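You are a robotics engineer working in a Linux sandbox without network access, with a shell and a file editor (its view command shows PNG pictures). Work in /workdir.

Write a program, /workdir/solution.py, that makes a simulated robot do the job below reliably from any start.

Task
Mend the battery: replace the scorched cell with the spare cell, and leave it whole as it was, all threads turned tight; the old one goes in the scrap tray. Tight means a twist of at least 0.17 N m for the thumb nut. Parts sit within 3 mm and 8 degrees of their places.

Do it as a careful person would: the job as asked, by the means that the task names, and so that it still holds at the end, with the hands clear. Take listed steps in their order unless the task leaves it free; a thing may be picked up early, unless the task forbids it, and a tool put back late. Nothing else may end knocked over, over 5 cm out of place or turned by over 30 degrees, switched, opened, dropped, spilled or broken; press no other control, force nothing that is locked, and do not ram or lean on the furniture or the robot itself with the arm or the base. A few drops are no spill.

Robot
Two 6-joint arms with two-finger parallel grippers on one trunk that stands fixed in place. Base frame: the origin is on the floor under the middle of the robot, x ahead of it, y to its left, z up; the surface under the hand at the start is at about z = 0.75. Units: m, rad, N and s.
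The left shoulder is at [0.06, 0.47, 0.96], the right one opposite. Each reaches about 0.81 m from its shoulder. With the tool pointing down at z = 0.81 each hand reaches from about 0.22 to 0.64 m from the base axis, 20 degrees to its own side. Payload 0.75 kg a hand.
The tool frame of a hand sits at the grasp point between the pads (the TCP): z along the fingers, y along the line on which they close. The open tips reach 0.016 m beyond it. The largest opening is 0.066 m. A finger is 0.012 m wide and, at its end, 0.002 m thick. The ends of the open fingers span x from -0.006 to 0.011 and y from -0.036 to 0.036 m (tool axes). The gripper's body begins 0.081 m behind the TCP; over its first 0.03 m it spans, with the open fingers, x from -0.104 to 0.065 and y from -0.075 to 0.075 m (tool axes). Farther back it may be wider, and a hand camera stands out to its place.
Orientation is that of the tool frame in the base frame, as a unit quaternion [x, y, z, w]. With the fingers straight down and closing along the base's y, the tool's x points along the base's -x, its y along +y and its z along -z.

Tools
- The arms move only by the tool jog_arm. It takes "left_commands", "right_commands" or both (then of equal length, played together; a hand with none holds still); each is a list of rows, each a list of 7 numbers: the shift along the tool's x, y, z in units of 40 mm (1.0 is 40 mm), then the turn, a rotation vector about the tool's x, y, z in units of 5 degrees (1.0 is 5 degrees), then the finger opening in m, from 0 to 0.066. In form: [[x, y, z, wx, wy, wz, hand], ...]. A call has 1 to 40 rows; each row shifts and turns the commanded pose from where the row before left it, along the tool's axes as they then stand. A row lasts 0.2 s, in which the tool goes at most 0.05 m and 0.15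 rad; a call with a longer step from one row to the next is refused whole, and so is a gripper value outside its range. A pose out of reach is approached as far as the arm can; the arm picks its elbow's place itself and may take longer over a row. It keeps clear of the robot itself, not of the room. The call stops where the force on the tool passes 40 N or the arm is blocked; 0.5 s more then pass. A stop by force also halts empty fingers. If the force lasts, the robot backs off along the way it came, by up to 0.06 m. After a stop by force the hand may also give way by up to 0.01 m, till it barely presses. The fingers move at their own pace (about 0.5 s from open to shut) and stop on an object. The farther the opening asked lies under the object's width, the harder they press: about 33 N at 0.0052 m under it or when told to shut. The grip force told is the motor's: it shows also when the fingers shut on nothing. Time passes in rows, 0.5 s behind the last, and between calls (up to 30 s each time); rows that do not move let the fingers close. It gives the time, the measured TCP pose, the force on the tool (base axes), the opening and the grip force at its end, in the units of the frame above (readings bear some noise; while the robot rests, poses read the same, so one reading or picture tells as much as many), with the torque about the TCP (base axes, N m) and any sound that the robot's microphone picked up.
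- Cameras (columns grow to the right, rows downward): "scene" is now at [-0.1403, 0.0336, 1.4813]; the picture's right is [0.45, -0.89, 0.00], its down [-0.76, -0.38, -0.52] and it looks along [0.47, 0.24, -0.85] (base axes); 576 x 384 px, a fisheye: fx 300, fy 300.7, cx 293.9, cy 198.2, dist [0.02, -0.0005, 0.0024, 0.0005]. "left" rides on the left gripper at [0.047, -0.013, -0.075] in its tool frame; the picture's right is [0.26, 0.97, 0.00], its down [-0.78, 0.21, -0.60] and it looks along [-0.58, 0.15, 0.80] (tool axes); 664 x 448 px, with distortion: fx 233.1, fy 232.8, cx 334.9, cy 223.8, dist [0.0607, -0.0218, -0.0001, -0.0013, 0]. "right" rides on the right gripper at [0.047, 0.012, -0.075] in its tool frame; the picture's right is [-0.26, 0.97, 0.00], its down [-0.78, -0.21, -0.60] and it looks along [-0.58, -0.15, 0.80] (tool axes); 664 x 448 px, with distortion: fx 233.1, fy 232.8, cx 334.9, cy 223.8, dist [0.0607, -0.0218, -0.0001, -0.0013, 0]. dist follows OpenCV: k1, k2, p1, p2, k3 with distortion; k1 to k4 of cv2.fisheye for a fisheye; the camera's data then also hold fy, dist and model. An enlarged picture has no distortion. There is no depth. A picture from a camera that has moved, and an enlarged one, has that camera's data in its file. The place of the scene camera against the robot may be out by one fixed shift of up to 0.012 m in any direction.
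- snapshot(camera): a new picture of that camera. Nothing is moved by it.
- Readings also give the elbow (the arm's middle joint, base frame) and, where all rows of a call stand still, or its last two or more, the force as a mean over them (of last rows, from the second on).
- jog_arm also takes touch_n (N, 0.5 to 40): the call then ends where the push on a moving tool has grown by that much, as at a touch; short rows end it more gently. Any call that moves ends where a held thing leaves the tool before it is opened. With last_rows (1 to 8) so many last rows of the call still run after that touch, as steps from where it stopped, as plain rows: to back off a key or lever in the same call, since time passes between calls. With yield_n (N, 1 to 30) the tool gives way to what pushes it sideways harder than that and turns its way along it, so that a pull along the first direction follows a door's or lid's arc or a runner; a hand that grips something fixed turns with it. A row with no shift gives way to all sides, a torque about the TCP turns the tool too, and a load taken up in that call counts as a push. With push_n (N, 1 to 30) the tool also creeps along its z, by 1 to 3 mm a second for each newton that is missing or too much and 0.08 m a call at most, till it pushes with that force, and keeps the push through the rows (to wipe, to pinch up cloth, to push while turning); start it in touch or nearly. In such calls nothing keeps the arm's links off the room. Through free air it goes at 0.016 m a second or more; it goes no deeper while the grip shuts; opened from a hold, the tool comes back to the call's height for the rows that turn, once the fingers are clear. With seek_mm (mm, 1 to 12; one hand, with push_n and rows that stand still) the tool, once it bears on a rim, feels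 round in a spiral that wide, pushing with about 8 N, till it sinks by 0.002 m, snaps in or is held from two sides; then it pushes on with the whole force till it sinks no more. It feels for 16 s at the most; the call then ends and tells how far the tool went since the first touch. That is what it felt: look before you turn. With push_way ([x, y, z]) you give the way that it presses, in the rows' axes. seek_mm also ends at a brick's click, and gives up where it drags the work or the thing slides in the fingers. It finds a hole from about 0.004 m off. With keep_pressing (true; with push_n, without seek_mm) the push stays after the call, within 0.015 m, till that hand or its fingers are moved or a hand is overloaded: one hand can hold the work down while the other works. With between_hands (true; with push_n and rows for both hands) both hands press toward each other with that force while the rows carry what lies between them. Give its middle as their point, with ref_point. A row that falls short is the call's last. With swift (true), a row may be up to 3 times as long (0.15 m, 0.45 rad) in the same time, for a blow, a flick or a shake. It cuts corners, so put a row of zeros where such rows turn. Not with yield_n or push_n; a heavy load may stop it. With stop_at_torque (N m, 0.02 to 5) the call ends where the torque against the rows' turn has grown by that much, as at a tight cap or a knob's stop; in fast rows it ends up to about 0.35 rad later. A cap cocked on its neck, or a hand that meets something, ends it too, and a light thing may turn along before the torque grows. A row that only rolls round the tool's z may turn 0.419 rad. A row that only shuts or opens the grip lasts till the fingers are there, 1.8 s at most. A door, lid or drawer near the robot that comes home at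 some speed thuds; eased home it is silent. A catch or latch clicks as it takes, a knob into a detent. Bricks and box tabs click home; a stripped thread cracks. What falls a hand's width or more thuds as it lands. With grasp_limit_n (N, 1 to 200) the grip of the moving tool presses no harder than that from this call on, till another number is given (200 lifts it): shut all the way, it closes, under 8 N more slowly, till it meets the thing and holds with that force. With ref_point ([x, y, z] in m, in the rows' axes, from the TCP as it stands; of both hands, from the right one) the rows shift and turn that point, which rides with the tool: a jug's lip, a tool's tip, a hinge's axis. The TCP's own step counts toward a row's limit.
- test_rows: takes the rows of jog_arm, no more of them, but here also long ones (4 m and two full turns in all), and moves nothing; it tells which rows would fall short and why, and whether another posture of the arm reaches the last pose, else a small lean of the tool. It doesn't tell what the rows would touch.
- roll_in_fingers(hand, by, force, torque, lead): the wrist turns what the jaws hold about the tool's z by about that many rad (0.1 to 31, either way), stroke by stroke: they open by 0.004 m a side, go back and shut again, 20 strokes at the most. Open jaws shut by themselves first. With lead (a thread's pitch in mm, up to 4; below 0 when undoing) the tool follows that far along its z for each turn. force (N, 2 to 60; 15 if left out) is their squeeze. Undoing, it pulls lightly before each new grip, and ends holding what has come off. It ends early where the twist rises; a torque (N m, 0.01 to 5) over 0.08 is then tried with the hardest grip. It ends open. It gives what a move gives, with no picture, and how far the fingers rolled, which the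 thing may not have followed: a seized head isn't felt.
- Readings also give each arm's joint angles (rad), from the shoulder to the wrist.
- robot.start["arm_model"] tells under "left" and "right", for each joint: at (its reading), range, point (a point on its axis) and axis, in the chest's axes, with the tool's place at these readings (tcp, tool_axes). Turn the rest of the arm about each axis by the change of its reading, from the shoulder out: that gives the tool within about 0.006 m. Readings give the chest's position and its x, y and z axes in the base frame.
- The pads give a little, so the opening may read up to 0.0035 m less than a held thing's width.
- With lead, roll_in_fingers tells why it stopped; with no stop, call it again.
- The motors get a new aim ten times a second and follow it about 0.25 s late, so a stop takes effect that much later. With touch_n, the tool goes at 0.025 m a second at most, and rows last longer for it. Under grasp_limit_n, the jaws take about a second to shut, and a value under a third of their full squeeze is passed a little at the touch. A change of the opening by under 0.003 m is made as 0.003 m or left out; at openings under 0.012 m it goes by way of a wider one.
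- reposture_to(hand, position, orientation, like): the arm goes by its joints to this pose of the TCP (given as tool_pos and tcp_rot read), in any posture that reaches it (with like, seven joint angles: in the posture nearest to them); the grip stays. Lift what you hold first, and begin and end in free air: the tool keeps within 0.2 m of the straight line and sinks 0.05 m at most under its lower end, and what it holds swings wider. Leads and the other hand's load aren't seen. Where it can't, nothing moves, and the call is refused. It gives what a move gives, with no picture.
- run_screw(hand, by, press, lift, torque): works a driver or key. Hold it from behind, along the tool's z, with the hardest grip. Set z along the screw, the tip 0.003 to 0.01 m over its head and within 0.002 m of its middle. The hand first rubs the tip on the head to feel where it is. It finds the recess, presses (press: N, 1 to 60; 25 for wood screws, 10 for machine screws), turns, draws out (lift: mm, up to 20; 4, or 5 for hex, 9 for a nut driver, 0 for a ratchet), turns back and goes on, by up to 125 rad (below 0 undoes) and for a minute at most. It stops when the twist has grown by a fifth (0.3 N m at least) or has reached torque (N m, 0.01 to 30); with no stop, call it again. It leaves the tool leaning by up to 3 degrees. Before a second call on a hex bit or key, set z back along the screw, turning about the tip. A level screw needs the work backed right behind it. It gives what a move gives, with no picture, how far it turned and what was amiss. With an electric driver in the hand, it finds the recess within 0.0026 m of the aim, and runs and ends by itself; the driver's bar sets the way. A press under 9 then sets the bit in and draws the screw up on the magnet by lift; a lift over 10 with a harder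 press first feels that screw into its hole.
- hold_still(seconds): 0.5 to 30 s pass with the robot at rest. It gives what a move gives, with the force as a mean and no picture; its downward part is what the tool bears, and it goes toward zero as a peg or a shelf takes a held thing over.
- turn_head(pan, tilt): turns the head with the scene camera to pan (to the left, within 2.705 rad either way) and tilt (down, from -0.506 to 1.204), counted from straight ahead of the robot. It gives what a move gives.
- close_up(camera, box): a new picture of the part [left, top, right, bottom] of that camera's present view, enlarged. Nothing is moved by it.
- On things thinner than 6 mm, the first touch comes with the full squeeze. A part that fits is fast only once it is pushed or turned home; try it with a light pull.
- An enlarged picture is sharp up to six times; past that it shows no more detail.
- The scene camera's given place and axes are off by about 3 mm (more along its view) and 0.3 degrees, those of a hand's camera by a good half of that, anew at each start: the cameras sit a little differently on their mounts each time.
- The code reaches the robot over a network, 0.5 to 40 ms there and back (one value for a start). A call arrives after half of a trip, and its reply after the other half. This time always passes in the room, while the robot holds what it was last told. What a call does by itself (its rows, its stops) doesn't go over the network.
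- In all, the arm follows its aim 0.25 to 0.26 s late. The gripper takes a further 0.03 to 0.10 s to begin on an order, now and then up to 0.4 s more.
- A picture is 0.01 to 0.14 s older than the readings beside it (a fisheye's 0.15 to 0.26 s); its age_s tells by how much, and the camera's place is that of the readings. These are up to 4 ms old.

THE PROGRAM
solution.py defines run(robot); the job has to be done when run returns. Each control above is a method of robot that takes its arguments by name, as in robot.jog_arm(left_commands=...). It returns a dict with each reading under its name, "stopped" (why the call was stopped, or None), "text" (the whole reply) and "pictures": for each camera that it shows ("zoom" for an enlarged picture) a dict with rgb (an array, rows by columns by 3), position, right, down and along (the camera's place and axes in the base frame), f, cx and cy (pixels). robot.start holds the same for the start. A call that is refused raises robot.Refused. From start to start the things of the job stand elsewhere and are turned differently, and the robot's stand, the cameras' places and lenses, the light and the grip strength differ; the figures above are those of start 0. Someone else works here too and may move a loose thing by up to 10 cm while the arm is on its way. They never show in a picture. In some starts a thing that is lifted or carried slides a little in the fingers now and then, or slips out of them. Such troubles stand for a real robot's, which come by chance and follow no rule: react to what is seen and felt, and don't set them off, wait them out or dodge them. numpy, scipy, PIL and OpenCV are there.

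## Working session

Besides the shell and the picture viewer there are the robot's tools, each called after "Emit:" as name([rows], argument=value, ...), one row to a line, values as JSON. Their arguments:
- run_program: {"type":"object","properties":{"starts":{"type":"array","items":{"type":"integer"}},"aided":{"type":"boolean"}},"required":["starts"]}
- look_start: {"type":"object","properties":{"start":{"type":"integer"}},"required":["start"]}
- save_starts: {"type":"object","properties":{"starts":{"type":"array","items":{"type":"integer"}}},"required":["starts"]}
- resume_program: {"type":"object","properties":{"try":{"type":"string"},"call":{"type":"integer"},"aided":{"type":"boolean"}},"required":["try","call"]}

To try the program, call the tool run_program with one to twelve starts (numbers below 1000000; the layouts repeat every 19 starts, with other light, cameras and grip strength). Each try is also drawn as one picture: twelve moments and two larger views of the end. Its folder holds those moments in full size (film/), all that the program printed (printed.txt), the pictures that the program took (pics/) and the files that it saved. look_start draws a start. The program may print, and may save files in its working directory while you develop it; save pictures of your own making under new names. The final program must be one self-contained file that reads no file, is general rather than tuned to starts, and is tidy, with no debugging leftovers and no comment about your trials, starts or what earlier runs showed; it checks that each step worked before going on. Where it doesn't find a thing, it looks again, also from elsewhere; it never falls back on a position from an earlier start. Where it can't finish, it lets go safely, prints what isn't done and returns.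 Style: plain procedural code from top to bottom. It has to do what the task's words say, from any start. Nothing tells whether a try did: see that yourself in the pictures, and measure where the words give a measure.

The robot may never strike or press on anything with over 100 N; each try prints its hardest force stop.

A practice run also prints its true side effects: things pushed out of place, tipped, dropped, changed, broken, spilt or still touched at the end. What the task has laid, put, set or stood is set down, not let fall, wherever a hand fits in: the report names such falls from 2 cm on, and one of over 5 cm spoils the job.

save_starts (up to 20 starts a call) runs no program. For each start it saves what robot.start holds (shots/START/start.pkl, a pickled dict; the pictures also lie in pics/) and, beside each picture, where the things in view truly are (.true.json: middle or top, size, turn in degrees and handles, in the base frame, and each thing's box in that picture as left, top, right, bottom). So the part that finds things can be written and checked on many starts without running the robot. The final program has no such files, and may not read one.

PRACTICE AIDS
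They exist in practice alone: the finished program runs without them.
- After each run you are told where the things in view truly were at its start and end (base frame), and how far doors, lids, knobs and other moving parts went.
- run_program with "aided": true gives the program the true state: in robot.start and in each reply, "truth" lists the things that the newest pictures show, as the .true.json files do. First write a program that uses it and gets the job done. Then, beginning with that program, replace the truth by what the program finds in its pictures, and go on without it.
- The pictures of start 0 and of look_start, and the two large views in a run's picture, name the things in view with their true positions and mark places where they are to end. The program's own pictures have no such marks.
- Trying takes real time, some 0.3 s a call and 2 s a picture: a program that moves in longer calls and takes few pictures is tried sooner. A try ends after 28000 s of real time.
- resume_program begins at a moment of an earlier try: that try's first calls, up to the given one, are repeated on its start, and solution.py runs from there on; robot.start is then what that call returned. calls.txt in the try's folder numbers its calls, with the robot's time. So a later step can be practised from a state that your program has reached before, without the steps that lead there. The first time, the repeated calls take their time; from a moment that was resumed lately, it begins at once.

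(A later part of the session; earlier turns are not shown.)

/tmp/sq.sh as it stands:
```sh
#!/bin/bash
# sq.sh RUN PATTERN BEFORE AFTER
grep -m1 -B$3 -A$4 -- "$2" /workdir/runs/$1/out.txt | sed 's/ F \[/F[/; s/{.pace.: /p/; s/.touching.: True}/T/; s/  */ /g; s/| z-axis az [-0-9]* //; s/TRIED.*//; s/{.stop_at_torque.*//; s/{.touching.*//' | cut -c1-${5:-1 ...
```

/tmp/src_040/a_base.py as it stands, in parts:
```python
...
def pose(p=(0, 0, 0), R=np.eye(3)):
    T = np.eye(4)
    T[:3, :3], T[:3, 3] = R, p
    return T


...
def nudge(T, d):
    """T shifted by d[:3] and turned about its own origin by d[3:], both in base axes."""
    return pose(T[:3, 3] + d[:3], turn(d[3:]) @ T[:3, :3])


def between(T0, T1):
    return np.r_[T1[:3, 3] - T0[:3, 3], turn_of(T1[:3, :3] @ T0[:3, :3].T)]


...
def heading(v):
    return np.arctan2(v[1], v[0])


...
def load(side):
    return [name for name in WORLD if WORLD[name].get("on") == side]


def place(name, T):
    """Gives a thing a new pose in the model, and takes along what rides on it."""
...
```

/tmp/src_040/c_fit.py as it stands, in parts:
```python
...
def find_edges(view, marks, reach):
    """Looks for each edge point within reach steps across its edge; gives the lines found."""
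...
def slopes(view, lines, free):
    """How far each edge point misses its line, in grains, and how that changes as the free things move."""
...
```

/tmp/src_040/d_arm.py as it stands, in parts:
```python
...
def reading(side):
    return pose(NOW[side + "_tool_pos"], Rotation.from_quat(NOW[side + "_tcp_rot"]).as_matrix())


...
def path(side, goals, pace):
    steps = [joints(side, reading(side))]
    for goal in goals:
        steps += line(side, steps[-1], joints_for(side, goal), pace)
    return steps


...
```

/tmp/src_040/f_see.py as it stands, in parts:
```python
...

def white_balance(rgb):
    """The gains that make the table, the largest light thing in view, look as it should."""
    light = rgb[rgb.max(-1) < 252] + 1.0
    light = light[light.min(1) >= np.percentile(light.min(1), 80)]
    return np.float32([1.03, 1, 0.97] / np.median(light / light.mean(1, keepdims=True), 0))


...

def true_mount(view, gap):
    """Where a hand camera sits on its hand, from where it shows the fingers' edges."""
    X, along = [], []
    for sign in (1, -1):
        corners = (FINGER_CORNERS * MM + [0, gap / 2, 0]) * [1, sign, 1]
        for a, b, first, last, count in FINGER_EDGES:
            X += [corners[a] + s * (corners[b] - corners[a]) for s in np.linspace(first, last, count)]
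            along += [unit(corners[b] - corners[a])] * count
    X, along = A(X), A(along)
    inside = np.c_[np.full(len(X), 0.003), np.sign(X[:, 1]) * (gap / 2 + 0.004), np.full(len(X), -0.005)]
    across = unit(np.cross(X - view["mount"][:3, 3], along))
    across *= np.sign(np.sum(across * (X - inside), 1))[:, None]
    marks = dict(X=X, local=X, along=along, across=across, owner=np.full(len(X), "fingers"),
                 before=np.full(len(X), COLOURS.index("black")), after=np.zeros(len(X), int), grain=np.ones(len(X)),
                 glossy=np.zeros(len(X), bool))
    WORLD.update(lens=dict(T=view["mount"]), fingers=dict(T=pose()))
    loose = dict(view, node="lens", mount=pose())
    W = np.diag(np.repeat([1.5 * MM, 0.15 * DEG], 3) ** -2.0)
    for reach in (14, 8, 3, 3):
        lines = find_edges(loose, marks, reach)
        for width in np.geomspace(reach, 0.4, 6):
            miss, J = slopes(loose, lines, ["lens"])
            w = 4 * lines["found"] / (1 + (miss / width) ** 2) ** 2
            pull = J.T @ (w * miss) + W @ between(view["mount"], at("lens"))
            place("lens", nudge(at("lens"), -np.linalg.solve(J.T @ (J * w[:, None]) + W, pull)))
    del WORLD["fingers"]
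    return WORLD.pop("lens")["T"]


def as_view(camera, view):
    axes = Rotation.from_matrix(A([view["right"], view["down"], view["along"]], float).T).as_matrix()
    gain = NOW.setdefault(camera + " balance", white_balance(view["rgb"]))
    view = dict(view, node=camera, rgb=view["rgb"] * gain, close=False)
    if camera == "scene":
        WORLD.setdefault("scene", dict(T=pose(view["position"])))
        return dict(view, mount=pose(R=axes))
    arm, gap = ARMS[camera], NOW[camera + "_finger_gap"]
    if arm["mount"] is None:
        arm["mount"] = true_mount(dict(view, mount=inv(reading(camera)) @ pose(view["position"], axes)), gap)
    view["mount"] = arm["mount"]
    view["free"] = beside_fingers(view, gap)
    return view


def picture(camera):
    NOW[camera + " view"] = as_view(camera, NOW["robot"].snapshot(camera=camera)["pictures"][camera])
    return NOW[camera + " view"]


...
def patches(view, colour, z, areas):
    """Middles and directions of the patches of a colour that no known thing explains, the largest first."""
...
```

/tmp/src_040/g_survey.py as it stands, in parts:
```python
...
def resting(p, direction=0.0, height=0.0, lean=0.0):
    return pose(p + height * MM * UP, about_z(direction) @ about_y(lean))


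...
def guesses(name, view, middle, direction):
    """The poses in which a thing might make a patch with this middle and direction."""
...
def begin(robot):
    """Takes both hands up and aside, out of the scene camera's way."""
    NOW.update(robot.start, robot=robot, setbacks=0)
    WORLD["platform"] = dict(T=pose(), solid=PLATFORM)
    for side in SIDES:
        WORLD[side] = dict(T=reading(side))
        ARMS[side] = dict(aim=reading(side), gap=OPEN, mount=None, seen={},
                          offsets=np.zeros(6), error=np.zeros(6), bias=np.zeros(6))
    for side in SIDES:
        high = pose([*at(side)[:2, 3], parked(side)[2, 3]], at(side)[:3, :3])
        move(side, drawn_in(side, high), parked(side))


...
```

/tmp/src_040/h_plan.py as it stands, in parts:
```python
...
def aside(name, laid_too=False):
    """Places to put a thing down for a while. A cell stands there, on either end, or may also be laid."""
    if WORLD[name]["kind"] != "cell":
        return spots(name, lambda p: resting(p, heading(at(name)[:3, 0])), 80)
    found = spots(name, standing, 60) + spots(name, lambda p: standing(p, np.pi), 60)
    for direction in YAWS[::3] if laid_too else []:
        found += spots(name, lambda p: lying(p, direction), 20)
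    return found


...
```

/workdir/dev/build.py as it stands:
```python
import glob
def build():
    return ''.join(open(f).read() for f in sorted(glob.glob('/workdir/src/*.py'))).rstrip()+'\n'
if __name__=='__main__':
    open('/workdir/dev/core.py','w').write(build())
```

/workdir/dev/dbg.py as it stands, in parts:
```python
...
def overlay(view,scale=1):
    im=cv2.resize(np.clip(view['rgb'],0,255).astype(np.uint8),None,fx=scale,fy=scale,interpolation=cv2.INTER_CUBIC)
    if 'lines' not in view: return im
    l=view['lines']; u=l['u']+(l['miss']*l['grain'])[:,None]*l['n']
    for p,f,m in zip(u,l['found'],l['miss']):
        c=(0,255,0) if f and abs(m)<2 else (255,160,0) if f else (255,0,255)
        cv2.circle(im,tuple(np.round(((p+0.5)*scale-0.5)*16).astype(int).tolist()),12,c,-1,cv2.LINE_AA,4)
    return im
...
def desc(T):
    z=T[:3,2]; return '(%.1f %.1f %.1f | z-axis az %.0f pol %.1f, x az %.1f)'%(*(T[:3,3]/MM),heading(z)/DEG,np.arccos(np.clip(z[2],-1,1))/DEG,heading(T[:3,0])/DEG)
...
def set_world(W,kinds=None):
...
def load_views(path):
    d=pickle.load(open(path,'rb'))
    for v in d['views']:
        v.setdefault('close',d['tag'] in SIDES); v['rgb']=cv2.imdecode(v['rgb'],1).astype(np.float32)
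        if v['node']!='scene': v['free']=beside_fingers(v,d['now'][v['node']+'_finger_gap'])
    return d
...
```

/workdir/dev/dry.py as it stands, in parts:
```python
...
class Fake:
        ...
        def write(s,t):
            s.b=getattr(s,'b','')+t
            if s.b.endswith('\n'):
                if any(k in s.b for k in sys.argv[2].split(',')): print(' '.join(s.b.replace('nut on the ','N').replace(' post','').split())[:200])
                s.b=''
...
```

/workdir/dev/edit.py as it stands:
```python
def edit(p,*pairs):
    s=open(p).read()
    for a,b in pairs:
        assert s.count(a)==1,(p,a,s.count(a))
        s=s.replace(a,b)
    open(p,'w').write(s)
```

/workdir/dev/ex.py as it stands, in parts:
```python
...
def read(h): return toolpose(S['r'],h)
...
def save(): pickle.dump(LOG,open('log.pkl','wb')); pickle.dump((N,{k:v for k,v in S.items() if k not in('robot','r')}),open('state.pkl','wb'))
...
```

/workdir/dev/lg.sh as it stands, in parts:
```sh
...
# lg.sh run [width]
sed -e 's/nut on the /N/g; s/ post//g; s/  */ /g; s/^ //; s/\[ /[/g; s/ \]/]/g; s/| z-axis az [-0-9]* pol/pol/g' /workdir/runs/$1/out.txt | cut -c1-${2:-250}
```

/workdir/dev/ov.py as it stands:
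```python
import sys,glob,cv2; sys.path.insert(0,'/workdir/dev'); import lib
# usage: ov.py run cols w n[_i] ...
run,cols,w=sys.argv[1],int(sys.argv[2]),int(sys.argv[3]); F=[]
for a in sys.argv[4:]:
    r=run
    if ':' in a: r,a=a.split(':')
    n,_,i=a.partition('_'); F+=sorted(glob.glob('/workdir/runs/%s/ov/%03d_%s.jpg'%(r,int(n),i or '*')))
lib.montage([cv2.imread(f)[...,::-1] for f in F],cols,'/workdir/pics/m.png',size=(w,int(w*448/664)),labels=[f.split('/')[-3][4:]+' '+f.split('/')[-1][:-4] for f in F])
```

```bash
cd /workdir && export OMP_NUM_THREADS=1 && cat > dev/t41.py <<'EOF'
import sys,glob,json; sys.path.insert(0,'/workdir/dev')
from dbg import *
c=core
res={}
for r in sorted(sum([glob.glob('runs/%s_*'%a) for a in sys.argv[2:]],[])):
  fs=sorted(glob.glob(r+'/ov/*.pkl')); got={s:[] for s in SIDES}
  for f in fs:
        d=pickle.load(open(f,'rb')); side=d['tag']
        if side not in SIDES or len(got[side])>=10 or d['now'][side+'_finger_gap']<0.03: continue
        gap=d['now'][side+'_finger_gap']
        if gap<0.06 and sum(g['gap']<0.06 for g in got[side])>=5: continue
        if gap>0.06 and sum(g['gap']>0.06 for g in got[side])>=5: continue
        v=d['views'][0]
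        R=pose(d['now'][side+'_tool_pos'],Rotation.from_quat(d['now'][side+'_tcp_rot']).as_matrix())
        axes=Rotation.from_matrix(A([v['right'],v['down'],v['along']],float).T).as_matrix()
        got[side].append(dict(view=v,raw=inv(R)@pose(v['position'],axes),gap=gap,used=v['mount']))
  for s in SIDES:
    if got[s]: res[r[5:],s]=got[s]
pickle.dump(res,open(sys.argv[1],'wb')); print(len(res))
EOF
python dev/t41.py /tmp/mounts_a.pkl 040 037 & python dev/t41.py /tmp/mounts_b.pkl 035 036; wait
cat > dev/t42.py <<'EOF'
import sys,glob,json; sys.path.insert(0,'/workdir/dev')
from dbg import *
c=core
res=pickle.load(open(sys.argv[1],'rb')); rows=[]
for k,got in res.items():
    e=[]
    for g in got:
        v=dict(g['view'],rgb=cv2.imdecode(g['view']['rgb'],1).astype(np.float32),mount=g['raw'])
        e.append(between(g['raw'],c.true_mount(v,g['gap']))/U)
    e=A(e); wide=A([g['gap']>0.06 for g in got]); m=np.median(e,0); d=np.linalg.norm((e-m)[:,:3],axis=1)
    rows.append(np.r_[m,e[0]-m,np.median(e[wide],0)-(np.median(e[~wide],0) if (~wide).any() else np.nan),d[0]])
    if d.max()>1.5: print(k,'med',m,'first',(e[0]-m)[:3],'d',d)
rows=A(rows); np.set_printoptions(precision=2)
print('mount sd',rows[:,:6].std(0),'mean',rows[:,:6].mean(0)); print('first-med',rows[:,6:12].mean(0),rows[:,6:12].std(0)); print('wide-narrow',np.nanmean(rows[:,12:18],0),np.nanstd(rows[:,12:18],0)); print(np.sort(rows[:,-1]))
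EOF
python dev/t42.py /tmp/mounts_a.pkl > /tmp/a.txt & python dev/t42.py /tmp/mounts_b.pkl > /tmp/b.txt; wait; cat /tmp/a.txt /tmp/b.txt
```

```text
40
46
('037_start230', 'right') med [ 5.   2.8 -3.  -0.1  0.1  0.2] first [-0.2 -0.2  0.3] d [0.4 0.2 0.6 0.4 0.4 0.4 0.3 7.9 7.8 8.3]
('037_start233', 'left') med [ 1.1  1.3 -1.3 -0.  -0.  -0.1] first [-0.2 -0.8  0. ] d [0.8 0.4 0.2 0.2 0.6 0.5 1.6 0.9 1.1]
('037_start245', 'left') med [ 1.6 -0.6 -3.2 -0.   0.  -0. ] first [ 0.1 -0.1  0. ] d [0.2 0.  7.1 1.5 0.8]
('037_start264', 'left') med [-0.3  0.3 -2.  -0.1  0.1  0. ] first [ 0.6 -0.1 -0.1] d [0.6 0.  7.1 6.9 6.7 0.8 1.1]
('040_start112', 'left') med [ 0.7 -1.3  0.1 -0.   0.  -0.1] first [0.3 0.  0. ] d [0.3 0.2 6.3 0.7 0.6]
('040_start116', 'left') med [ 1.9 -1.8 -3.   0.   0.  -0.1] first [-0.9 -0.5  0.5] d [1.1 0.4 0.1 0.4 0.5 0.3 9.3 0.9 0.9]
('040_start119', 'right') med [ 3.7  2.3 -1.2 -0.1  0.1  0.1] first [-2.  -2.9  7. ] d [7.8 0.1 0.2 0.4 0.3 0.3 0.3 0.3 7.7]
('040_start121', 'left') med [ 2.1  0.8 -3.   0.   0.  -0.1] first [-1.4  0.7  0.5] d [1.7 0.3 0.6 0.2 0.2 0.2 0.7 1.8 1.2 1. ]
('040_start131', 'left') med [ 0.6  0.5 -1.8 -0.   0.  -0.1] first [ 0.5  0.  -0.5] d [0.7 0.1 0.1 0.7 0.2 1.6 1.6]
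('040_start138', 'left') med [ 2.1 -2.1 -2.9  0.2  0.  -0.3] first [-0.2  0.4  0.7] d [0.9 0.4 0.3 0.5 0.5 0.3 1.5 0.8 0.4]
('040_start143', 'left') med [ 2.1 -1.  -2.6  0.1  0.  -0.1] first [0.  0.3 0.2] d [0.3 0.7 4.5 0.9 0.8 0.3 0.9 0.8 1.4]
mount sd [1.4  1.23 1.59 0.09 0.03 0.15] mean [ 0.81  0.23 -1.16 -0.03  0.03  0.01]
first-med [-0.   -0.12  0.34 -0.01 -0.03 -0.03] [0.56 0.59 1.02 0.08 0.03 0.14]
wide-narrow [-0.14 -0.19  0.48  0.01 -0.04 -0.06] [0.7  0.71 1.49 0.08 0.03 0.15]
[0.04 0.05 0.14 0.16 0.21 0.22 0.26 0.29 0.31 0.31 0.32 0.34 0.35 0.37 0.4  0.41 0.43 0.45 0.47 0.49 0.5  0.51 0.52 0.53 0.53 0.54 0.57 0.6  0.66 0.68 0.7  0.74 0.79 0.79 0.86 0.91 0.96 0.96 0.97 1.14 1.34 1.36 1.36
 1.48 1.67 7.81]
('035_start206', 'left') med [ 0.6 -1.9 -2.1  0.   0.   0. ] first [-1.9  2.5  7.2] d [7.9 7.7 0.9 1.  0.9 1.1]
('035_start216', 'left') med [-0.8  0.9 -1.  -0.  -0.  -0.1] first [ 1.3 -0.8  0.6] d [1.6 0.7 0.8 0.3 0.2 0.6 0.4 0.5 1.3 1.6]
('035_start219', 'right') med [ 2.1  2.  -2.3 -0.1  0.   0.1] first [ 0.1  0.4 -0.3] d [0.5 6.3 6.5 6.5 6.3 1.  0.4 0.3 0.4 0.3]
('035_start219', 'left') med [ 0.6 -0.9 -3.  -0.1  0.   0. ] first [0.2 0.1 0. ] d [0.2 0.8 0.8 7.9 1.2 0.1 1.2 1.3 0.5]
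('035_start221', 'left') med [ 0.4  0.4 -1.6  0.   0.  -0.1] first [ 0.4 -0.1  0.1] d [0.4 1.4 4.5 1.  0.4 0.6 1.2 1.5 0.7]
('036_start224', 'left') med [-3.7 -0.4  1.9  0.   0.  -0. ] first [ 0.1 -0.2 -0.2] d [0.3 0.6 7.4 0.4 1.  0.8]
('036_start228', 'left') med [-1.7  1.3  2.8 -0.   0.1 -0. ] first [ 0.1 -0.2 -0.1] d [0.2 0.9 0.2 0.4 1.9 0.4 0.7 0.5 0.4]
('036_start229', 'left') med [ 0.9 -2.4 -1.9  0.1  0.  -0.1] first [0.  1.7 0.4] d [1.7 0.3 0.6 0.5 0.3 0.3 0.6 1.6 0.7 1.9]
mount sd [1.29 1.17 1.84 0.07 0.03 0.13] mean [ 0.05  0.04 -0.95 -0.02  0.03  0.03]
first-med [-0.05 -0.03  0.42 -0.02 -0.03  0.01] [0.5  0.65 1.12 0.04 0.03 0.1 ]
wide-narrow [-0.06  0.08  0.55 -0.02 -0.03  0.02] [0.61 0.73 1.52 0.06 0.02 0.13]
[0.11 0.11 0.22 0.22 0.23 0.24 0.27 0.3  0.32 0.32 0.33 0.34 0.36 0.36 0.41 0.43 0.45 0.45 0.47 0.49 0.5  0.5  0.52 0.52 0.53 0.69 0.69 0.71 0.72 0.74 0.78 0.82 1.02 1.26 1.3  1.38 1.46 1.64 1.75 7.92]
```

```bash
cd /workdir && export OMP_NUM_THREADS=1 && cat > /tmp/e41.py <<'EOF'
exec(open('dev/edit.py').read())
edit('src/f_see.py',
('''    WORLD.update(lens=dict(T=view["mount"]), fingers=dict(T=pose()))
    loose = dict(view, node="lens", mount=pose())
    W = np.diag(np.repeat([1.5 * MM, 0.15 * DEG], 3) ** -2.0)
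    for reach in (14, 8, 3, 3):
        lines = find_edges(loose, marks, reach)
        for width in np.geomspace(reach, 0.4, 6):
            miss, J = slopes(loose, lines, ["lens"])
            w = 4 * lines["found"] / (1 + (miss / width) ** 2) ** 2
            pull = J.T @ (w * miss) + W @ between(view["mount"], at("lens"))
            place("lens", nudge(at("lens"), -np.linalg.solve(J.T @ (J * w[:, None]) + W, pull)))
    del WORLD["fingers"]
    return WORLD.pop("lens")["T"]
''','''    loose = dict(view, node="lens", mount=pose())
    W = np.diag(np.repeat([1.5 * MM, 0.15 * DEG], 3) ** -2.0)
    results = []
    for x, y in ((0, 0), (3, 0), (-3, 0), (0, 3), (0, -3)):
        WORLD.update(lens=dict(T=view["mount"] @ pose([x * MM, y * MM, 0])), fingers=dict(T=pose()))
        for reach in (10, 6, 3, 3):
            lines = find_edges(loose, marks, reach)
            for width in np.geomspace(reach, 0.4, 6):
                miss, J = slopes(loose, lines, ["lens"])
                w = 4 * lines["found"] / (1 + (miss / width) ** 2) ** 2
                pull = J.T @ (w * miss) + W @ between(view["mount"], at("lens"))
                place("lens", nudge(at("lens"), -np.linalg.solve(J.T @ (J * w[:, None]) + W, pull)))
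        results.append((np.sum(lines["found"] / (1 + miss ** 2)), between(view["mount"], at("lens"))))
    del WORLD["lens"], WORLD["fingers"]
    return max(results, key=lambda result: result[0])[1]
'''),
('''def true_mount(view, gap):
    """Where a hand camera sits on its hand, from where it shows the fingers' edges."""''','''def mount_error(view, gap):
    """How far a hand camera sits from its given place, from where it shows the fingers' edges."""'''),
('''    gain = NOW.setdefault(camera + " balance", white_balance(view["rgb"]))
    view = dict(view, node=camera, rgb=view["rgb"] * gain, close=False)
    if camera == "scene":
        WORLD.setdefault("scene", dict(T=pose(view["position"])))
        return dict(view, mount=pose(R=axes))
    arm, gap = ARMS[camera], NOW[camera + "_finger_gap"]
    if arm["mount"] is None:
        arm["mount"] = true_mount(dict(view, mount=inv(reading(camera)) @ pose(view["position"], axes)), gap)
    view["mount"] = arm["mount"]
''','''    gain = NOW.setdefault(camera + " balance", white_balance(view["rgb"]))
    view = dict(view, node=camera, rgb=view["rgb"] * gain, close=False)
    if camera == "scene":
        WORLD.setdefault("scene", dict(T=pose(view["position"])))
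        return dict(view, mount=pose(R=axes))
    arm, gap = ARMS[camera], NOW[camera + "_finger_gap"]
    if whole and arm["gap"] > 0 and len(arm["mount errors"]) < 9:
        given = inv(reading(camera)) @ pose(view["position"], axes)
        arm["mount errors"].append(mount_error(dict(view, mount=given), gap))
        arm["mount"] = nudge(given, np.median(arm["mount errors"], 0))
    view["mount"] = arm["mount"]
'''),
('''def as_view(camera, view):''','''def as_view(camera, view, whole=False):'''),
('''["pictures"][camera])''','''["pictures"][camera], whole=True)'''))
edit('src/g_survey.py',('''gap=OPEN, mount=None, seen={},''','''gap=OPEN, mount_errors=[], seen={},'''))
edit('src/h_plan.py',('''resting(p, heading(at(name)[:3, 0])), 80)''','''resting(p, heading(at("holder")[:3, 0])), 80)'''))
s=open('src/f_see.py').read().replace('"mount errors"','"mount_errors"'); open('src/f_see.py','w').write(s)
EOF
python /tmp/e41.py; sed -i "s/e.append(between(g\['raw'\],c.true_mount(v,g\['gap'\]))\/U)/e.append(c.mount_error(v,g['gap'])\/U)/" dev/t42.py; time (python dev/t42.py /tmp/mounts_a.pkl > /tmp/a.txt & python dev/t42.py /tmp/mounts_b.pkl > /tmp/b.txt; wait); cat /tmp/a.txt /tmp/b.txt
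```

```text
('037_start230', 'right') med [ 5.1  3.  -3.  -0.1  0.1  0.2] first [-0.4 -0.3  0.3] d [0.6 0.1 0.5 0.2 0.2 0.4 0.3 0.2 8.  0.3]
('037_start233', 'left') med [ 1.1  1.3 -1.3 -0.  -0.  -0.1] first [-0.2 -0.8  0. ] d [0.8 0.4 0.2 0.2 0.6 0.5 1.6 0.9 1.1]
('037_start234', 'left') med [ 0.3 -0.8 -1.9  0.1  0.  -0.2] first [ 1.1 -0.3 -0.5] d [1.3 0.1 7.2 6.7 1.1]
('037_start245', 'left') med [ 1.6 -0.6 -3.2 -0.   0.  -0. ] first [ 0.2 -0.1  0. ] d [0.2 0.  7.1 1.5 0.7]
('037_start264', 'left') med [-0.3  0.3 -2.  -0.1  0.1  0. ] first [ 0.6 -0.1 -0.1] d [0.6 0.  7.1 6.9 6.8 0.8 1.1]
('040_start116', 'left') med [ 1.9 -1.8 -3.   0.   0.  -0.1] first [-0.9 -0.5  0.5] d [1.1 0.4 0.1 0.4 0.4 0.3 1.7 0.9 0.9]
('040_start121', 'left') med [ 2.1  0.8 -2.9  0.   0.  -0.1] first [-1.4  0.7  0.5] d [1.7 0.3 0.6 0.2 0.2 0.3 0.7 1.8 1.2 1. ]
('040_start131', 'left') med [ 0.6  0.5 -1.8 -0.   0.  -0.1] first [ 0.5  0.  -0.5] d [0.7 0.1 0.1 0.7 0.2 1.5 1.5]
('040_start138', 'left') med [ 2.1 -2.  -2.9  0.2  0.  -0.3] first [-0.2  0.4  0.7] d [0.9 0.4 0.3 0.5 0.5 0.3 1.5 0.8 0.4]
mount sd [1.41 1.25 1.58 0.09 0.03 0.15] mean [ 0.81  0.23 -1.17 -0.03  0.03  0.01]
first-med [ 0.05 -0.06  0.2  -0.02 -0.03 -0.01] [0.49 0.43 0.27 0.05 0.03 0.05]
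wide-narrow [-0.03 -0.12  0.15 -0.   -0.04 -0.03] [0.73 0.53 1.41 0.06 0.03 0.07]
[0.04 0.05 0.14 0.17 0.19 0.21 0.22 0.29 0.31 0.31 0.34 0.35 0.35 0.38 0.4  0.41 0.45 0.47 0.49 0.5  0.5  0.5  0.52 0.53 0.53 0.54 0.59 0.6  0.61 0.66 0.68 0.7  0.74 0.79 0.79 0.86 0.96 0.96 0.97 1.13 1.28 1.34 1.35
 1.36 1.48 1.67]
('035_start206', 'left') med [ 0.7 -2.8 -2.3 -0.   0.  -0. ] first [-0.   0.1 -0.4] d [0.4 0.3 0.3 0.3 0.2 1.7]
('035_start215', 'left') med [-1.2  0.1  1.9  0.   0.  -0. ] first [ 0.  -0.7 -1.1] d [1.2 0.3 5.5 5.7 1.7]
('035_start216', 'left') med [-0.8  0.9 -1.  -0.  -0.  -0.1] first [ 1.3 -0.8  0.6] d [1.6 0.7 0.8 0.3 0.2 0.6 0.4 0.5 1.3 1.6]
('035_start219', 'left') med [ 0.6 -0.9 -3.  -0.1  0.   0. ] first [0.2 0.1 0. ] d [0.2 0.7 0.8 8.3 1.2 0.1 1.2 1.3 0.5]
('035_start221', 'left') med [ 0.4  1.  -1.6  0.   0.  -0.1] first [ 0.4 -0.6  0.1] d [0.8 1.7 9.  7.1 0.7 0.1 1.  1.2 0.4]
('036_start224', 'left') med [-3.7 -0.4  1.9  0.   0.  -0. ] first [ 0.1 -0.2 -0.2] d [0.3 0.6 7.4 0.4 1.  0.8]
('036_start228', 'left') med [-1.7  1.3  2.8 -0.   0.1 -0. ] first [ 0.1 -0.2 -0.1] d [0.2 1.  0.2 0.4 1.9 0.4 0.7 0.5 0.4]
('036_start229', 'left') med [ 0.9 -2.4 -1.9  0.1  0.  -0.1] first [0.  1.7 0.4] d [1.8 0.4 0.6 0.5 0.3 0.3 0.6 1.6 0.7 1.9]
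mount sd [1.3  1.22 1.89 0.07 0.03 0.14] mean [ 0.06  0.04 -0.94 -0.02  0.03  0.03]
first-med [-0.01 -0.11  0.21 -0.02 -0.03 -0.01] [0.39 0.51 0.33 0.03 0.03 0.04]
wide-narrow [-0.   -0.11  0.37 -0.01 -0.03 -0.01] [0.59 0.49 0.96 0.05 0.02 0.05]
[0.11 0.11 0.22 0.22 0.23 0.23 0.26 0.28 0.3  0.32 0.32 0.34 0.34 0.35 0.36 0.41 0.44 0.45 0.47 0.49 0.5  0.52 0.52 0.53 0.68 0.69 0.71 0.72 0.74 0.77 0.78 0.82 1.02 1.25 1.26 1.31 1.38 1.46 1.64 1.75]
real	0m27.400s
user	0m50.724s
sys	0m0.272s
```

```bash
cd /workdir && export OMP_NUM_THREADS=1 && python - <<'EOF'
import sys; sys.path.insert(0,'dev')
from dbg import *
from PIL import Image
import glob,json
np.set_printoptions(precision=3)
c=core
for r in ['040_start113','040_start132',glob.glob('runs/*_start38')[-1][5:],'040_start119']:
    f=sorted(glob.glob('runs/%s/pics/*_scene.png'%r))[1]
    rgb=np.asarray(Image.open(f).convert('RGB')); g=c.white_balance(rgb)
    hsv=cv2.cvtColor(rgb*g/np.float32(255),cv2.COLOR_RGB2HSV); raw=cv2.cvtColor(rgb/np.float32(255),cv2.COLOR_RGB2HSV)
    m=(np.abs(raw[...,0]-170)<22)&(raw[...,1]>0.25); m[:120]=0; m[240:]=0; m[:,:200]=0; m[:,420:]=0
    b=(np.abs(raw[...,0]-215)<22)&(raw[...,1]>0.45); b[:120]=0; b[240:]=0; b[:,:200]=0; b[:,420:]=0
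    print(r,g,'mat',np.median(rgb[m],0),np.median(hsv[m],0),np.median(raw[m],0),'blue',np.median(hsv[b],0),'table',np.median(rgb[212:222,150:400].reshape(-1,3),0),'platform',np.median(rgb[280:340,200:400].reshape(-1,3),0))
EOF
python dev/ov.py 040_start113 1 576 0_0 >/dev/null; python - <<'EOF'
from PIL import Image
im=Image.open('/workdir/runs/040_start113/ov/000_0.jpg'); a=im.crop((180,130,420,230)).resize((1200,500),Image.BICUBIC); a.save('/workdir/pics/m.png')
EOF
```

```text
040_start113 [0.988 0.994 1.02 ] mat [154. 240. 233.] [175.728   0.344   0.967] [171.111   0.339   0.965] blue [220.154   0.648   0.772] table [255. 255. 255.] platform [139. 135. 135.]
040_start132 [0.979 1.002 1.02 ] mat [ 78. 116. 107.] [169.643   0.346   0.456] [166.154   0.331   0.455] blue [216.34    0.689   0.396] table [159. 150. 142.] platform [67. 64. 63.]
026_start38 [1.05  1.011 0.94 ] mat [105. 162. 167.] [172.121   0.317   0.642] [185.106   0.363   0.655] blue [216.053   0.648   0.583] table [124.  159.5 163. ] platform [ 97.  98. 107.]
040_start119 [0.991 0.998 1.011] mat [112. 161. 149.] [168.103   0.299   0.63 ] [165.405   0.294   0.631] blue [216.762   0.617   0.535] table [208. 199. 190.] platform [97. 92. 89.]
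```

View /workdir/pics/m.png

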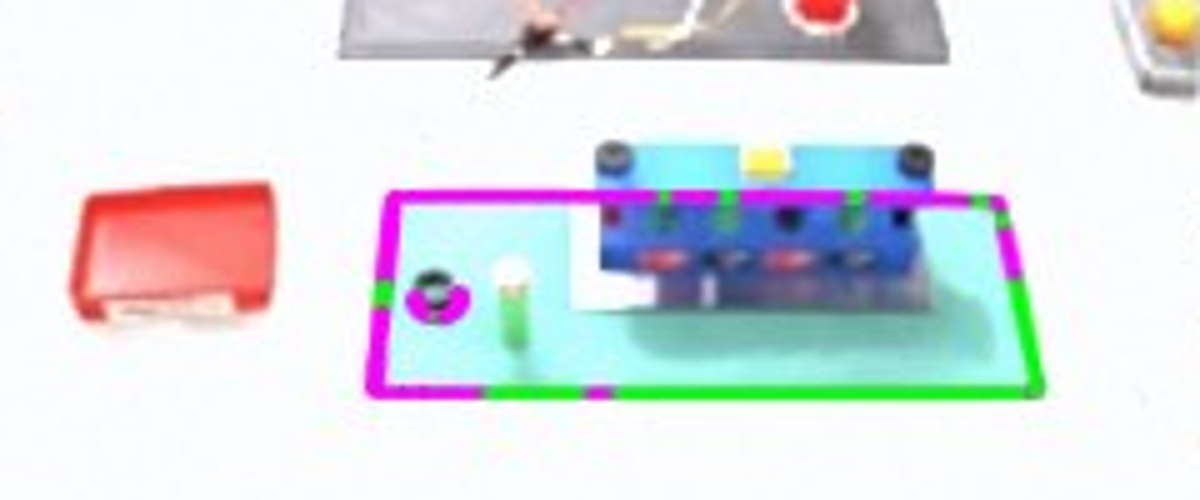

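```bash
cd /workdir && export OMP_NUM_THREADS=1 && cat > dev/t43.py <<'EOF'
import sys,glob,json; sys.path.insert(0,'/workdir/dev')
from dbg import *
c=core
d=load_views(sys.argv[1]); set_world(d['world']); v=d['views'][0]
print(c.patches(v,'teal',MAT_TOP,(15000,80000)))
for mid,di in c.patches(v,'teal',MAT_TOP,(15000,80000)):
    for T in c.guesses('mat',v,mid,di):
        place('mat',T); print(c.fit([v],['mat'],{'mat':c.ON_A_SURFACE},c.FAR),desc(at('mat')))
im=overlay(v,5)[650:1150,1100:2100]; cv2.imwrite('/workdir/pics/m2.png',im[...,::-1])
EOF
python dev/t43.py runs/040_start113/ov/000.pkl; grep -h "guess#0 " runs/040*/out.txt runs/037*/out.txt | sed 's/.*TRIED//' | tr '\n' ';'
```

```text
[(array([ 0.4, -0.1,  0.8]), 1.5940479972011878)]
{'mat': (168, 351)} (440.3 -82.5 756.0 | z-axis az -62 pol 0.0, x az 179.7)
{'mat': (168, 350)} (440.3 -82.5 756.0 | z-axis az -66 pol 0.0, x az -0.3)
 255/352 292/352; 124/351 125/350; 222/315 256/316; 212/316 245/315; 232/316 263/315; 214/314 246/317; 259/351 296/351; 256/351 294/351; 262/351 296/351; 222/315 254/315; 223/314 255/315; 261/351 294/351; 228/315 258/315; 218/315 252/315; 215/314 247/313; 225/315 262/316; 249/350 280/347; 228/316 261/314; 215/314 249/314; 217/315 249/314; 264/351 297/351; 256/352 292/352; 259/351 294/351; 256/352 287/352;
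```

```bash
cd /workdir && export OMP_NUM_THREADS=1 && cat > /tmp/e42.py <<'EOF'
exec(open('dev/edit.py').read())
edit('src/f_see.py',
('''def white_balance(rgb):
    """The gains that make the table, the largest light thing in view, look as it should."""
    light = rgb[rgb.max(-1) < 252] + 1.0
    light = light[light.min(1) >= np.percentile(light.min(1), 80)]
    return np.float32([1.03, 1, 0.97] / np.median(light / light.mean(1, keepdims=True), 0))
''','''def tone(rgb):
    """A power that brings back washed-out colours, and gains that make the table look as it should."""
    clipped = rgb.max(-1) >= 252
    power = np.float32(1 + 3 * max(0, clipped.mean() - 0.08))
    light = rgb[~clipped] + 1.0
    level = np.percentile(light.min(1), 80)
    light = light[light.min(1) >= level]
    cast = np.median(light / light.mean(1, keepdims=True), 0)
    return power, np.float32([1.03, 1, 0.97] / cast * max(1, 130 / level))
'''.replace('cast','tint')),
('''    gain = NOW.setdefault(camera + " balance", white_balance(view["rgb"]))
    view = dict(view, node=camera, rgb=view["rgb"] * gain, close=False)
''','''    power, gain = NOW.setdefault(camera + " tone", tone(view["rgb"]))
    view = dict(view, node=camera, rgb=255 * np.minimum(view["rgb"] * gain / 255, 1) ** power, close=False)
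'''),
('''        results.append((np.sum(lines["found"] / (1 + miss ** 2)), between(view["mount"], at("lens"))))
''','''        error = between(view["mount"], at("lens"))
        results.append((np.sum(lines["found"] / (1 + miss ** 2)) - 0.3 * error @ W @ error, error))
'''))
EOF
python /tmp/e42.py; (python dev/t42.py /tmp/mounts_a.pkl > /tmp/a.txt & python dev/t42.py /tmp/mounts_b.pkl > /tmp/b.txt; wait); cat /tmp/a.txt /tmp/b.txt | grep "^(" | awk '{ if ($0 ~ / [3-9]\.[0-9 ][ \]][^m]*$/) print }' | cut -c1-170
cat > dev/t44.py <<'EOF'
import sys,glob,json; sys.path.insert(0,'/workdir/dev')
from dbg import *
from PIL import Image
c=core
d=load_views('runs/040_start113/ov/000.pkl'); set_world(d['world']); v=d['views'][0]
rgb=np.asarray(Image.open('runs/040_start113/pics/005_scene.png').convert('RGB')); p,g=c.tone(rgb); print(p,g)
v['rgb']=255*np.minimum(rgb*g/255,1)**p; print(v['rgb'].dtype)
for mid,di in c.patches(v,'teal',MAT_TOP,(15000,80000)):
    for T in c.guesses('mat',v,mid,di):
        place('mat',T); print(c.fit([v],['mat'],{'mat':c.ON_A_SURFACE},c.FAR),desc(at('mat')))
v.pop('lines'); im=overlay(v,4)[520:920,760:1680]; cv2.imwrite('/workdir/pics/m2.png',im[...,::-1])
EOF
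python dev/t44.py
```

```text
('037_start230', 'right') med [ 5.1  3.  -3.  -0.1  0.1  0.2] first [-0.4 -0.3  0.3] d [0.6 0.1 0.5 0.2 0.2 0.4 0.3 0.2 8.  0.3]
('037_start234', 'left') med [ 0.6 -0.9 -1.9  0.1  0.  -0.2] first [ 0.8 -0.2 -0.5] d [1.  0.3 0.7 6.8 0.8]
('037_start245', 'left') med [ 1.6 -0.6 -3.2 -0.   0.  -0. ] first [ 0.2 -0.1  0. ] d [0.2 0.  7.1 1.5 0.7]
('037_start264', 'left') med [-0.3  0.3 -2.  -0.1  0.1  0. ] first [ 0.6 -0.1 -0.1] d [0.6 0.  7.1 6.9 6.8 0.8 1.1]
('035_start221', 'left') med [ 0.4  0.4 -1.6  0.   0.  -0.1] first [ 0.4 -0.1  0.1] d [0.4 1.4 4.5 1.  0.4 0.6 1.2 1.5 0.7]
2.1207585 [1. 1. 1.]
float32
{'mat': (259, 351)} (440.0 -82.7 756.0 | z-axis az -46 pol 0.0, x az 179.8)
{'mat': (283, 350)} (439.9 -82.5 756.0 | z-axis az -17 pol 0.0, x az -0.2)
```

```bash
cd /workdir && grep -n "nut on the red post \(True\|False\)\|PLAN nut on the red\|Nred\[" runs/040_start135/out.txt | sed 's/  */ /g; s/| z-axis az [-0-9]* //; s/TRIED.*//' | awk -F: '{print}' | grep -v "look#" | cut -c1-170; echo; grep -n "nut on the black post \(True\|False\)\|PLAN nut on the black" runs/040_start131/out.txt | sed 's/  */ /g; s/| z-axis az [-0-9]* //; s/TRIED.*//' | cut -c1-170; echo; grep "Nblack [0-9]" runs/040_start131/out.txt | awk '$1>330 && $1<420' | sed 's/ d \[.*|/ /; s/  */ /g' | cut -c1-150; echo;  grep "Nred [0-9]" runs/040_start135/out.txt | awk '$1>380 && $1<625' | sed 's/ d \[.*Nred /  Nred /; s/  */ /g' | cut -c1-50 | tr '\n' ';'
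```

```text
193: 180 332.5 PLAN nut on the red post 80 left from (443.4 30.2 914.7 yaw 24 lean -21 q [-55 60 31 18 84 -77]) to mat (395.9 90.5 778.2 yaw -15 lean -20 q [-53 47 85 20 
622: 614 810.7 PLAN nut on the red post 1 left from (397.1 88.7 777.6 yaw -30 lean -20 q [-51 47 86 13 29 -30]) to holder (447.7 28.0 867.8 yaw 23 lean -20 q [-55 63 35 1
635: 621 827.2 guess#145 nut on the red post False (0.0 0.0 9000.0 pol 0.0, x az 0.0) 
637: 622 827.2 guess#147 nut on the red post False (0.0 0.0 9000.0 pol 0.0, x az 0.0) 
638: 623 827.2 guess#148 nut on the red post True (463.0 85.2 759.6 pol 1.2, x az -2.8) Nred 60/60 
639: 623 827.2 PLAN nut on the red post 80 left from (462.8 85.3 780.1 yaw -90 lean -0 q [-43 64 48 -2 67 50]) to mat (390.1 110.2 776.5 yaw -15 lean 0 q [-46 51 75 -4 53
671: 655 859.5 PLAN nut on the red post 1 left from (386.2 112.7 777.6 yaw -15 lean -20 q [-51 44 91 21 29 -52]) to holder (447.7 26.0 867.8 yaw 23 lean -20 q [-54 63 36 

328: 324 473.6 PLAN nut on the black post 80 right from (496.6 -202.9 913.9 yaw -167 lean 1 q [ 31 47 54 2 79 -159]) to mat (427.7 -190.1 776.5 yaw 15 lean -1 q [37 49 79
431: 418 567.9 guess#101 nut on the black post False (0.0 0.0 9000.0 pol 0.0, x az -0.0) 
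435: 421 567.9 guess#105 nut on the black post False (0.0 0.0 9000.0 pol 0.0, x az -0.0) 
436: 422 567.9 guess#106 nut on the black post True (425.0 -158.4 758.6 pol 1.0, x az -3.4) Nblack 60/60 
559: 544 684.4 PLAN nut on the black post 80 right from (424.2 -161.1 777.2 yaw 15 lean -15 q [ 43 46 87 -11 36 40]) to mat (422.7 -191.3 777.4 yaw 15 lean -1 q [34 47 84
591: 576 716.3 PLAN nut on the black post 1 right from (420.6 -190.6 776.5 yaw 15 lean -0 q [38 49 79 1 54 25]) to holder (493.0 -202.9 866.6 yaw -166 lean -0 q [ 32 50 5

 331 485.1 look#74 right mat 75/75 holder 85/85 fourth 15/15 Nred 49/49 Nblack 109/119
 335 487.3 look#75 right mat 72/72 holder 81/83 fourth 16/16 Nred 37/37 Nblack 117/119
 339 490.2 look#76 right mat 84/86 holder 195/198 fourth 24/24 cover 32/32 Nblack 164/166
 341 493.5 look#77 right mat 59/59 holder 341/497 board 99/111 cover 83/89 Nblack 39/42
 343 494.8 look#78 right mat 55/56 holder 334/488 board 100/112 cover 79/83 Nblack 34/38
 346 496.8 look#79 right mat 33/34 holder 451/520 board 221/227 cover 109/121 Nblack 40/43
 355 503.7 look#80 right mat 50/52 holder 404/596 first 31/31 second 13/19 third 19/29 fourth 15/15 board 47/47 cover 104/114 Nblack 34/38
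 373 514.5 look#85 right mat 17/17 holder 340/365 second 26/26 third 68/92 fourth 48/48 board 227/242 cover 181/189 Nblack 19/24 spare 20/20
 397 543.8 look#91 right mat 70/74 holder 214/224 second 5/5 board 5/7 cover 56/58 Nblack 80/83 spare 43/43 scorched 59/63
 399 543.8 look#92 right mat 73/81 holder 216/226 second 4/4 board 5/7 cover 55/58 Nblack 82/84 spare 41/41 scorched 101/111
 402 545.4 look#93 right mat 70/77 holder 189/193 board 5/5 cover 54/57 Nblack 92/93 spare 31/31 scorched 99/110
 406 547.7 look#94 right mat 64/76 holder 182/186 second 4/4 cover 50/52 Nblack 94/94 spare 27/27 scorched 52/56
 410 550.5 look#95 right mat 71/92 holder 420/452 first 100/100 second 42/42 fourth 5/5 board 12/13 cover 62/62 Nred 16/18 Nblack 14/64 scorched 221/2
 413 561.6 look#96 left mat 31/34 holder 560/639 first 65/66 second 28/28 fourth 48/49 Nred 9/12 Nblack 13/65 scorched 68/75

 387 565.1 look#86 left Nred 15/16 tray 40/40 scor; 389 565.1 look#87 left Nred 16/16 tray 40/40 scor; 400 572.3 look#90 left Nred 40/45 tray 65/65 scor; 402 580.6 look#91 left Nred 83/85 spare 156/159; 404 581.7 look#92 left Nred 89/89 spare 153/160; 407 583.6 look#93 left Nred 93/95 spare 288/297; 414 589.5 look#94 left Nred 82/86 Nblack 68/68 sp; 416 592.8 look#95 left Nred 17/17 spare 83/87; 418 592.8 look#96 left Nred 17/17 spare 142/148; 421 594.4 look#97 left Nred 21/22 spare 148/150; 425 596.8 look#98 left Nred 20/21 spare 147/150; 429 599.7 look#99 left Nred 7/7 spare 309/320; 432 611.4 look#100 right Nred 63/63 spare 151/157; 612 810.7 look#140 right Nred 36/40 Nblack 54/54; 614 810.7 look#141 right Nred 36/41 Nblack 154/15; 617 822.1 look#142 left Nred 0/82; 623 827.2 guess#148 nut on the red post True (463;
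```

```bash
cd /workdir && export OMP_NUM_THREADS=1 && cat > /tmp/e43.py <<'EOF'
exec(open('dev/edit.py').read())
edit('src/f_see.py',
('''        results.append((np.sum(lines["found"] / (1 + miss ** 2)) - 0.3 * error @ W @ error, error))
''','''        results.append((np.sum(lines["found"] / (1 + miss ** 2)) - 0.3 * error @ W @ error, *error))
'''),
('''    return max(results, key=lambda result: result[0])[1]
''','''    return max(results)
'''),
('''    """How far a hand camera sits from its given place, from where it shows the fingers' edges."""''',
'''    """How well a hand camera shows the fingers' edges, and how far they put it from its given place."""'''),
('''        arm["mount"] = nudge(given, np.median(arm["mount_errors"], 0))
''','''        better_half = sorted(arm["mount_errors"])[len(arm["mount_errors"]) // 2:]
        arm["mount"] = nudge(given, np.median(better_half, 0)[1:])
'''))
EOF
python /tmp/e43.py; cat > dev/t42.py <<'EOF'
import sys,glob,json; sys.path.insert(0,'/workdir/dev')
from dbg import *
c=core
res=pickle.load(open(sys.argv[1],'rb')); worst=[]
for k,got in res.items():
    e=[]
    for g in got:
        v=dict(g['view'],rgb=cv2.imdecode(g['view']['rgb'],1).astype(np.float32),mount=g['raw'])
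        e.append(c.mount_error(v,g['gap']))
    m=np.median(e,0)[1:4]; d=np.linalg.norm(A(e)[:,1:4]-m,axis=1)/MM
    run=A([np.linalg.norm(np.median(sorted(e[:n])[n//2:],0)[1:4]-m)/MM for n in range(1,len(e)+1)]); worst.append(run.max())
    if d.max()>3 or run.max()>1.8: print(k,'score',A(e)[:,0].round(),'d',d,'run',run)
print(np.sort(worst)[-8:])
EOF
(python dev/t42.py /tmp/mounts_a.pkl > /tmp/a.txt & python dev/t42.py /tmp/mounts_b.pkl > /tmp/b.txt; wait); cat /tmp/a.txt /tmp/b.txt; /tmp/sq.sh 040_start131 "has swung" 14 1 210
```

```text
('037_start230', 'right') score [85. 87. 86. 86. 85. 85. 86. 89. 64. 86.] d [0.6 0.1 0.5 0.2 0.2 0.4 0.3 0.2 8.  0.3] run [0.6 0.1 0.2 0.2 0.2 0.2 0.2 0.1 0.1 0.1]
('037_start234', 'left') score [90. 84. 61. 59. 71.] d [1.  0.3 0.7 6.8 0.8] run [1.  1.  0.4 0.4 0.8]
('037_start245', 'left') score [84. 78. 71. 70. 64.] d [0.2 0.  7.1 1.5 0.7] run [0.2 0.2 0.1 0.1 0. ]
('037_start264', 'left') score [81. 83. 64. 61. 65. 64. 68.] d [0.6 0.  7.1 6.9 6.8 0.8 1.1] run [0.6 0.  0.3 0.3 0.  0.  0.1]
[1.  1.1 1.2 1.3 1.4 1.4 1.5 1.7]
('035_start221', 'left') score [93. 63. 35. 58. 89. 92. 85. 87. 90.] d [0.4 1.4 4.5 1.  0.4 0.6 1.2 1.5 0.7] run [0.4 0.4 0.6 0.6 0.4 0.4 0.5 0.4 0.6]
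[1.  1.  1.3 1.3 1.4 1.5 1.6 1.8]
 709 869.8 move right 1 miss [ 0.3 0.4 1.6 0.2 -0.1 0.2]F[ 1.5 0.4 -4.9] Tz 0.00 gap 23.3 p0.01}
 711 869.8 look#176 right d [-2.1 1. 0.3 0.1 -0.6 -0.1] holder[-1.4 0.7 0. 0. 0. -0. ] | mat 79/97 holder 11/11 cover 44/44 Nred 105/114 tray 32/32
 712 871.3 move right 1 miss [-0.5 1.2 0.9 0. 0.2 -0.1]F[-16.8 -12.6 -1. ] Tz -0.01 gap 23.3 p0.004, T
 713 872.2 move right 1 miss [-0.5 0.5 2.1 0. -0.1 0.4]F[14.1 10.4 -1.2] Tz -0.10 gap 23.3 p0.004, T
 714 873.1 rest right 0.002 moved [0. 0.1 0. ] dq [ 0. 0.1 -0.1 0. 0.1 -0.1] cmd [-2.1 0.9 -9.8] bias [ 0.1 -0.7 0.8 -0.3 0.1 -0.7]
 716 873.1 look#177 right d [-1.3 0.7 -0.3 -0.1 -0.3 -0.3] holder[-1.6 0.7 0. 0. 0. -0.4] Nred[ 0. 0. -0.1 0. -1.2 -0.4] | mat 35/41 holder 12/12 cover 36/36 Nred 108/118 tray 29/29
 716 873.1 TIGHTEN right nut on the red post
 716 873.1 ROOM nut on the red post right [-35. -8.1 99.9]
 716 873.1 COMES_OFF right nut on the red post
 717 875.2 move right 1 miss [-0.6 1. 0.3 0.2 -0. 0.1]F[-0.9 -0.7 -5.2] Tz 0.02 gap 23.3 p0.004, T
 718 875.2 guess#178 holder True (490.3 -114.4 756.0 pol 0.1, x az 1.6) holder 10/10 first 0/0 second 0/0 fourth 0/0 board 0/0 cover 34/34 Nblack 0/0 spare 0/0 
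 718 875.2 LIFT nut on the red post
 719 877.3 move right 1 miss [-0.2 0.1 -1.1 -0.2 0.1 -0.1]F[-0.5 -0.9 -5.2] Tz 0.00 gap 23.3 p0.008, T
 721 877.3 look#179 right d [ 2.7 -1.7 0.2 0.1 0.7 0.2] holder[ 1.2 -1.9 -0. 0. 0. 0.6] Nred[-0.2 -0. 0.2 0.7 -1.3 -0.7] | mat 293/294 holder 7/7 cover 38/38 Nred 122/125 tray 25/25
 721 877.3 PRINT Trouble: the nut on the red post has swung in the fingers.
 721 877.3 RECOVER
```

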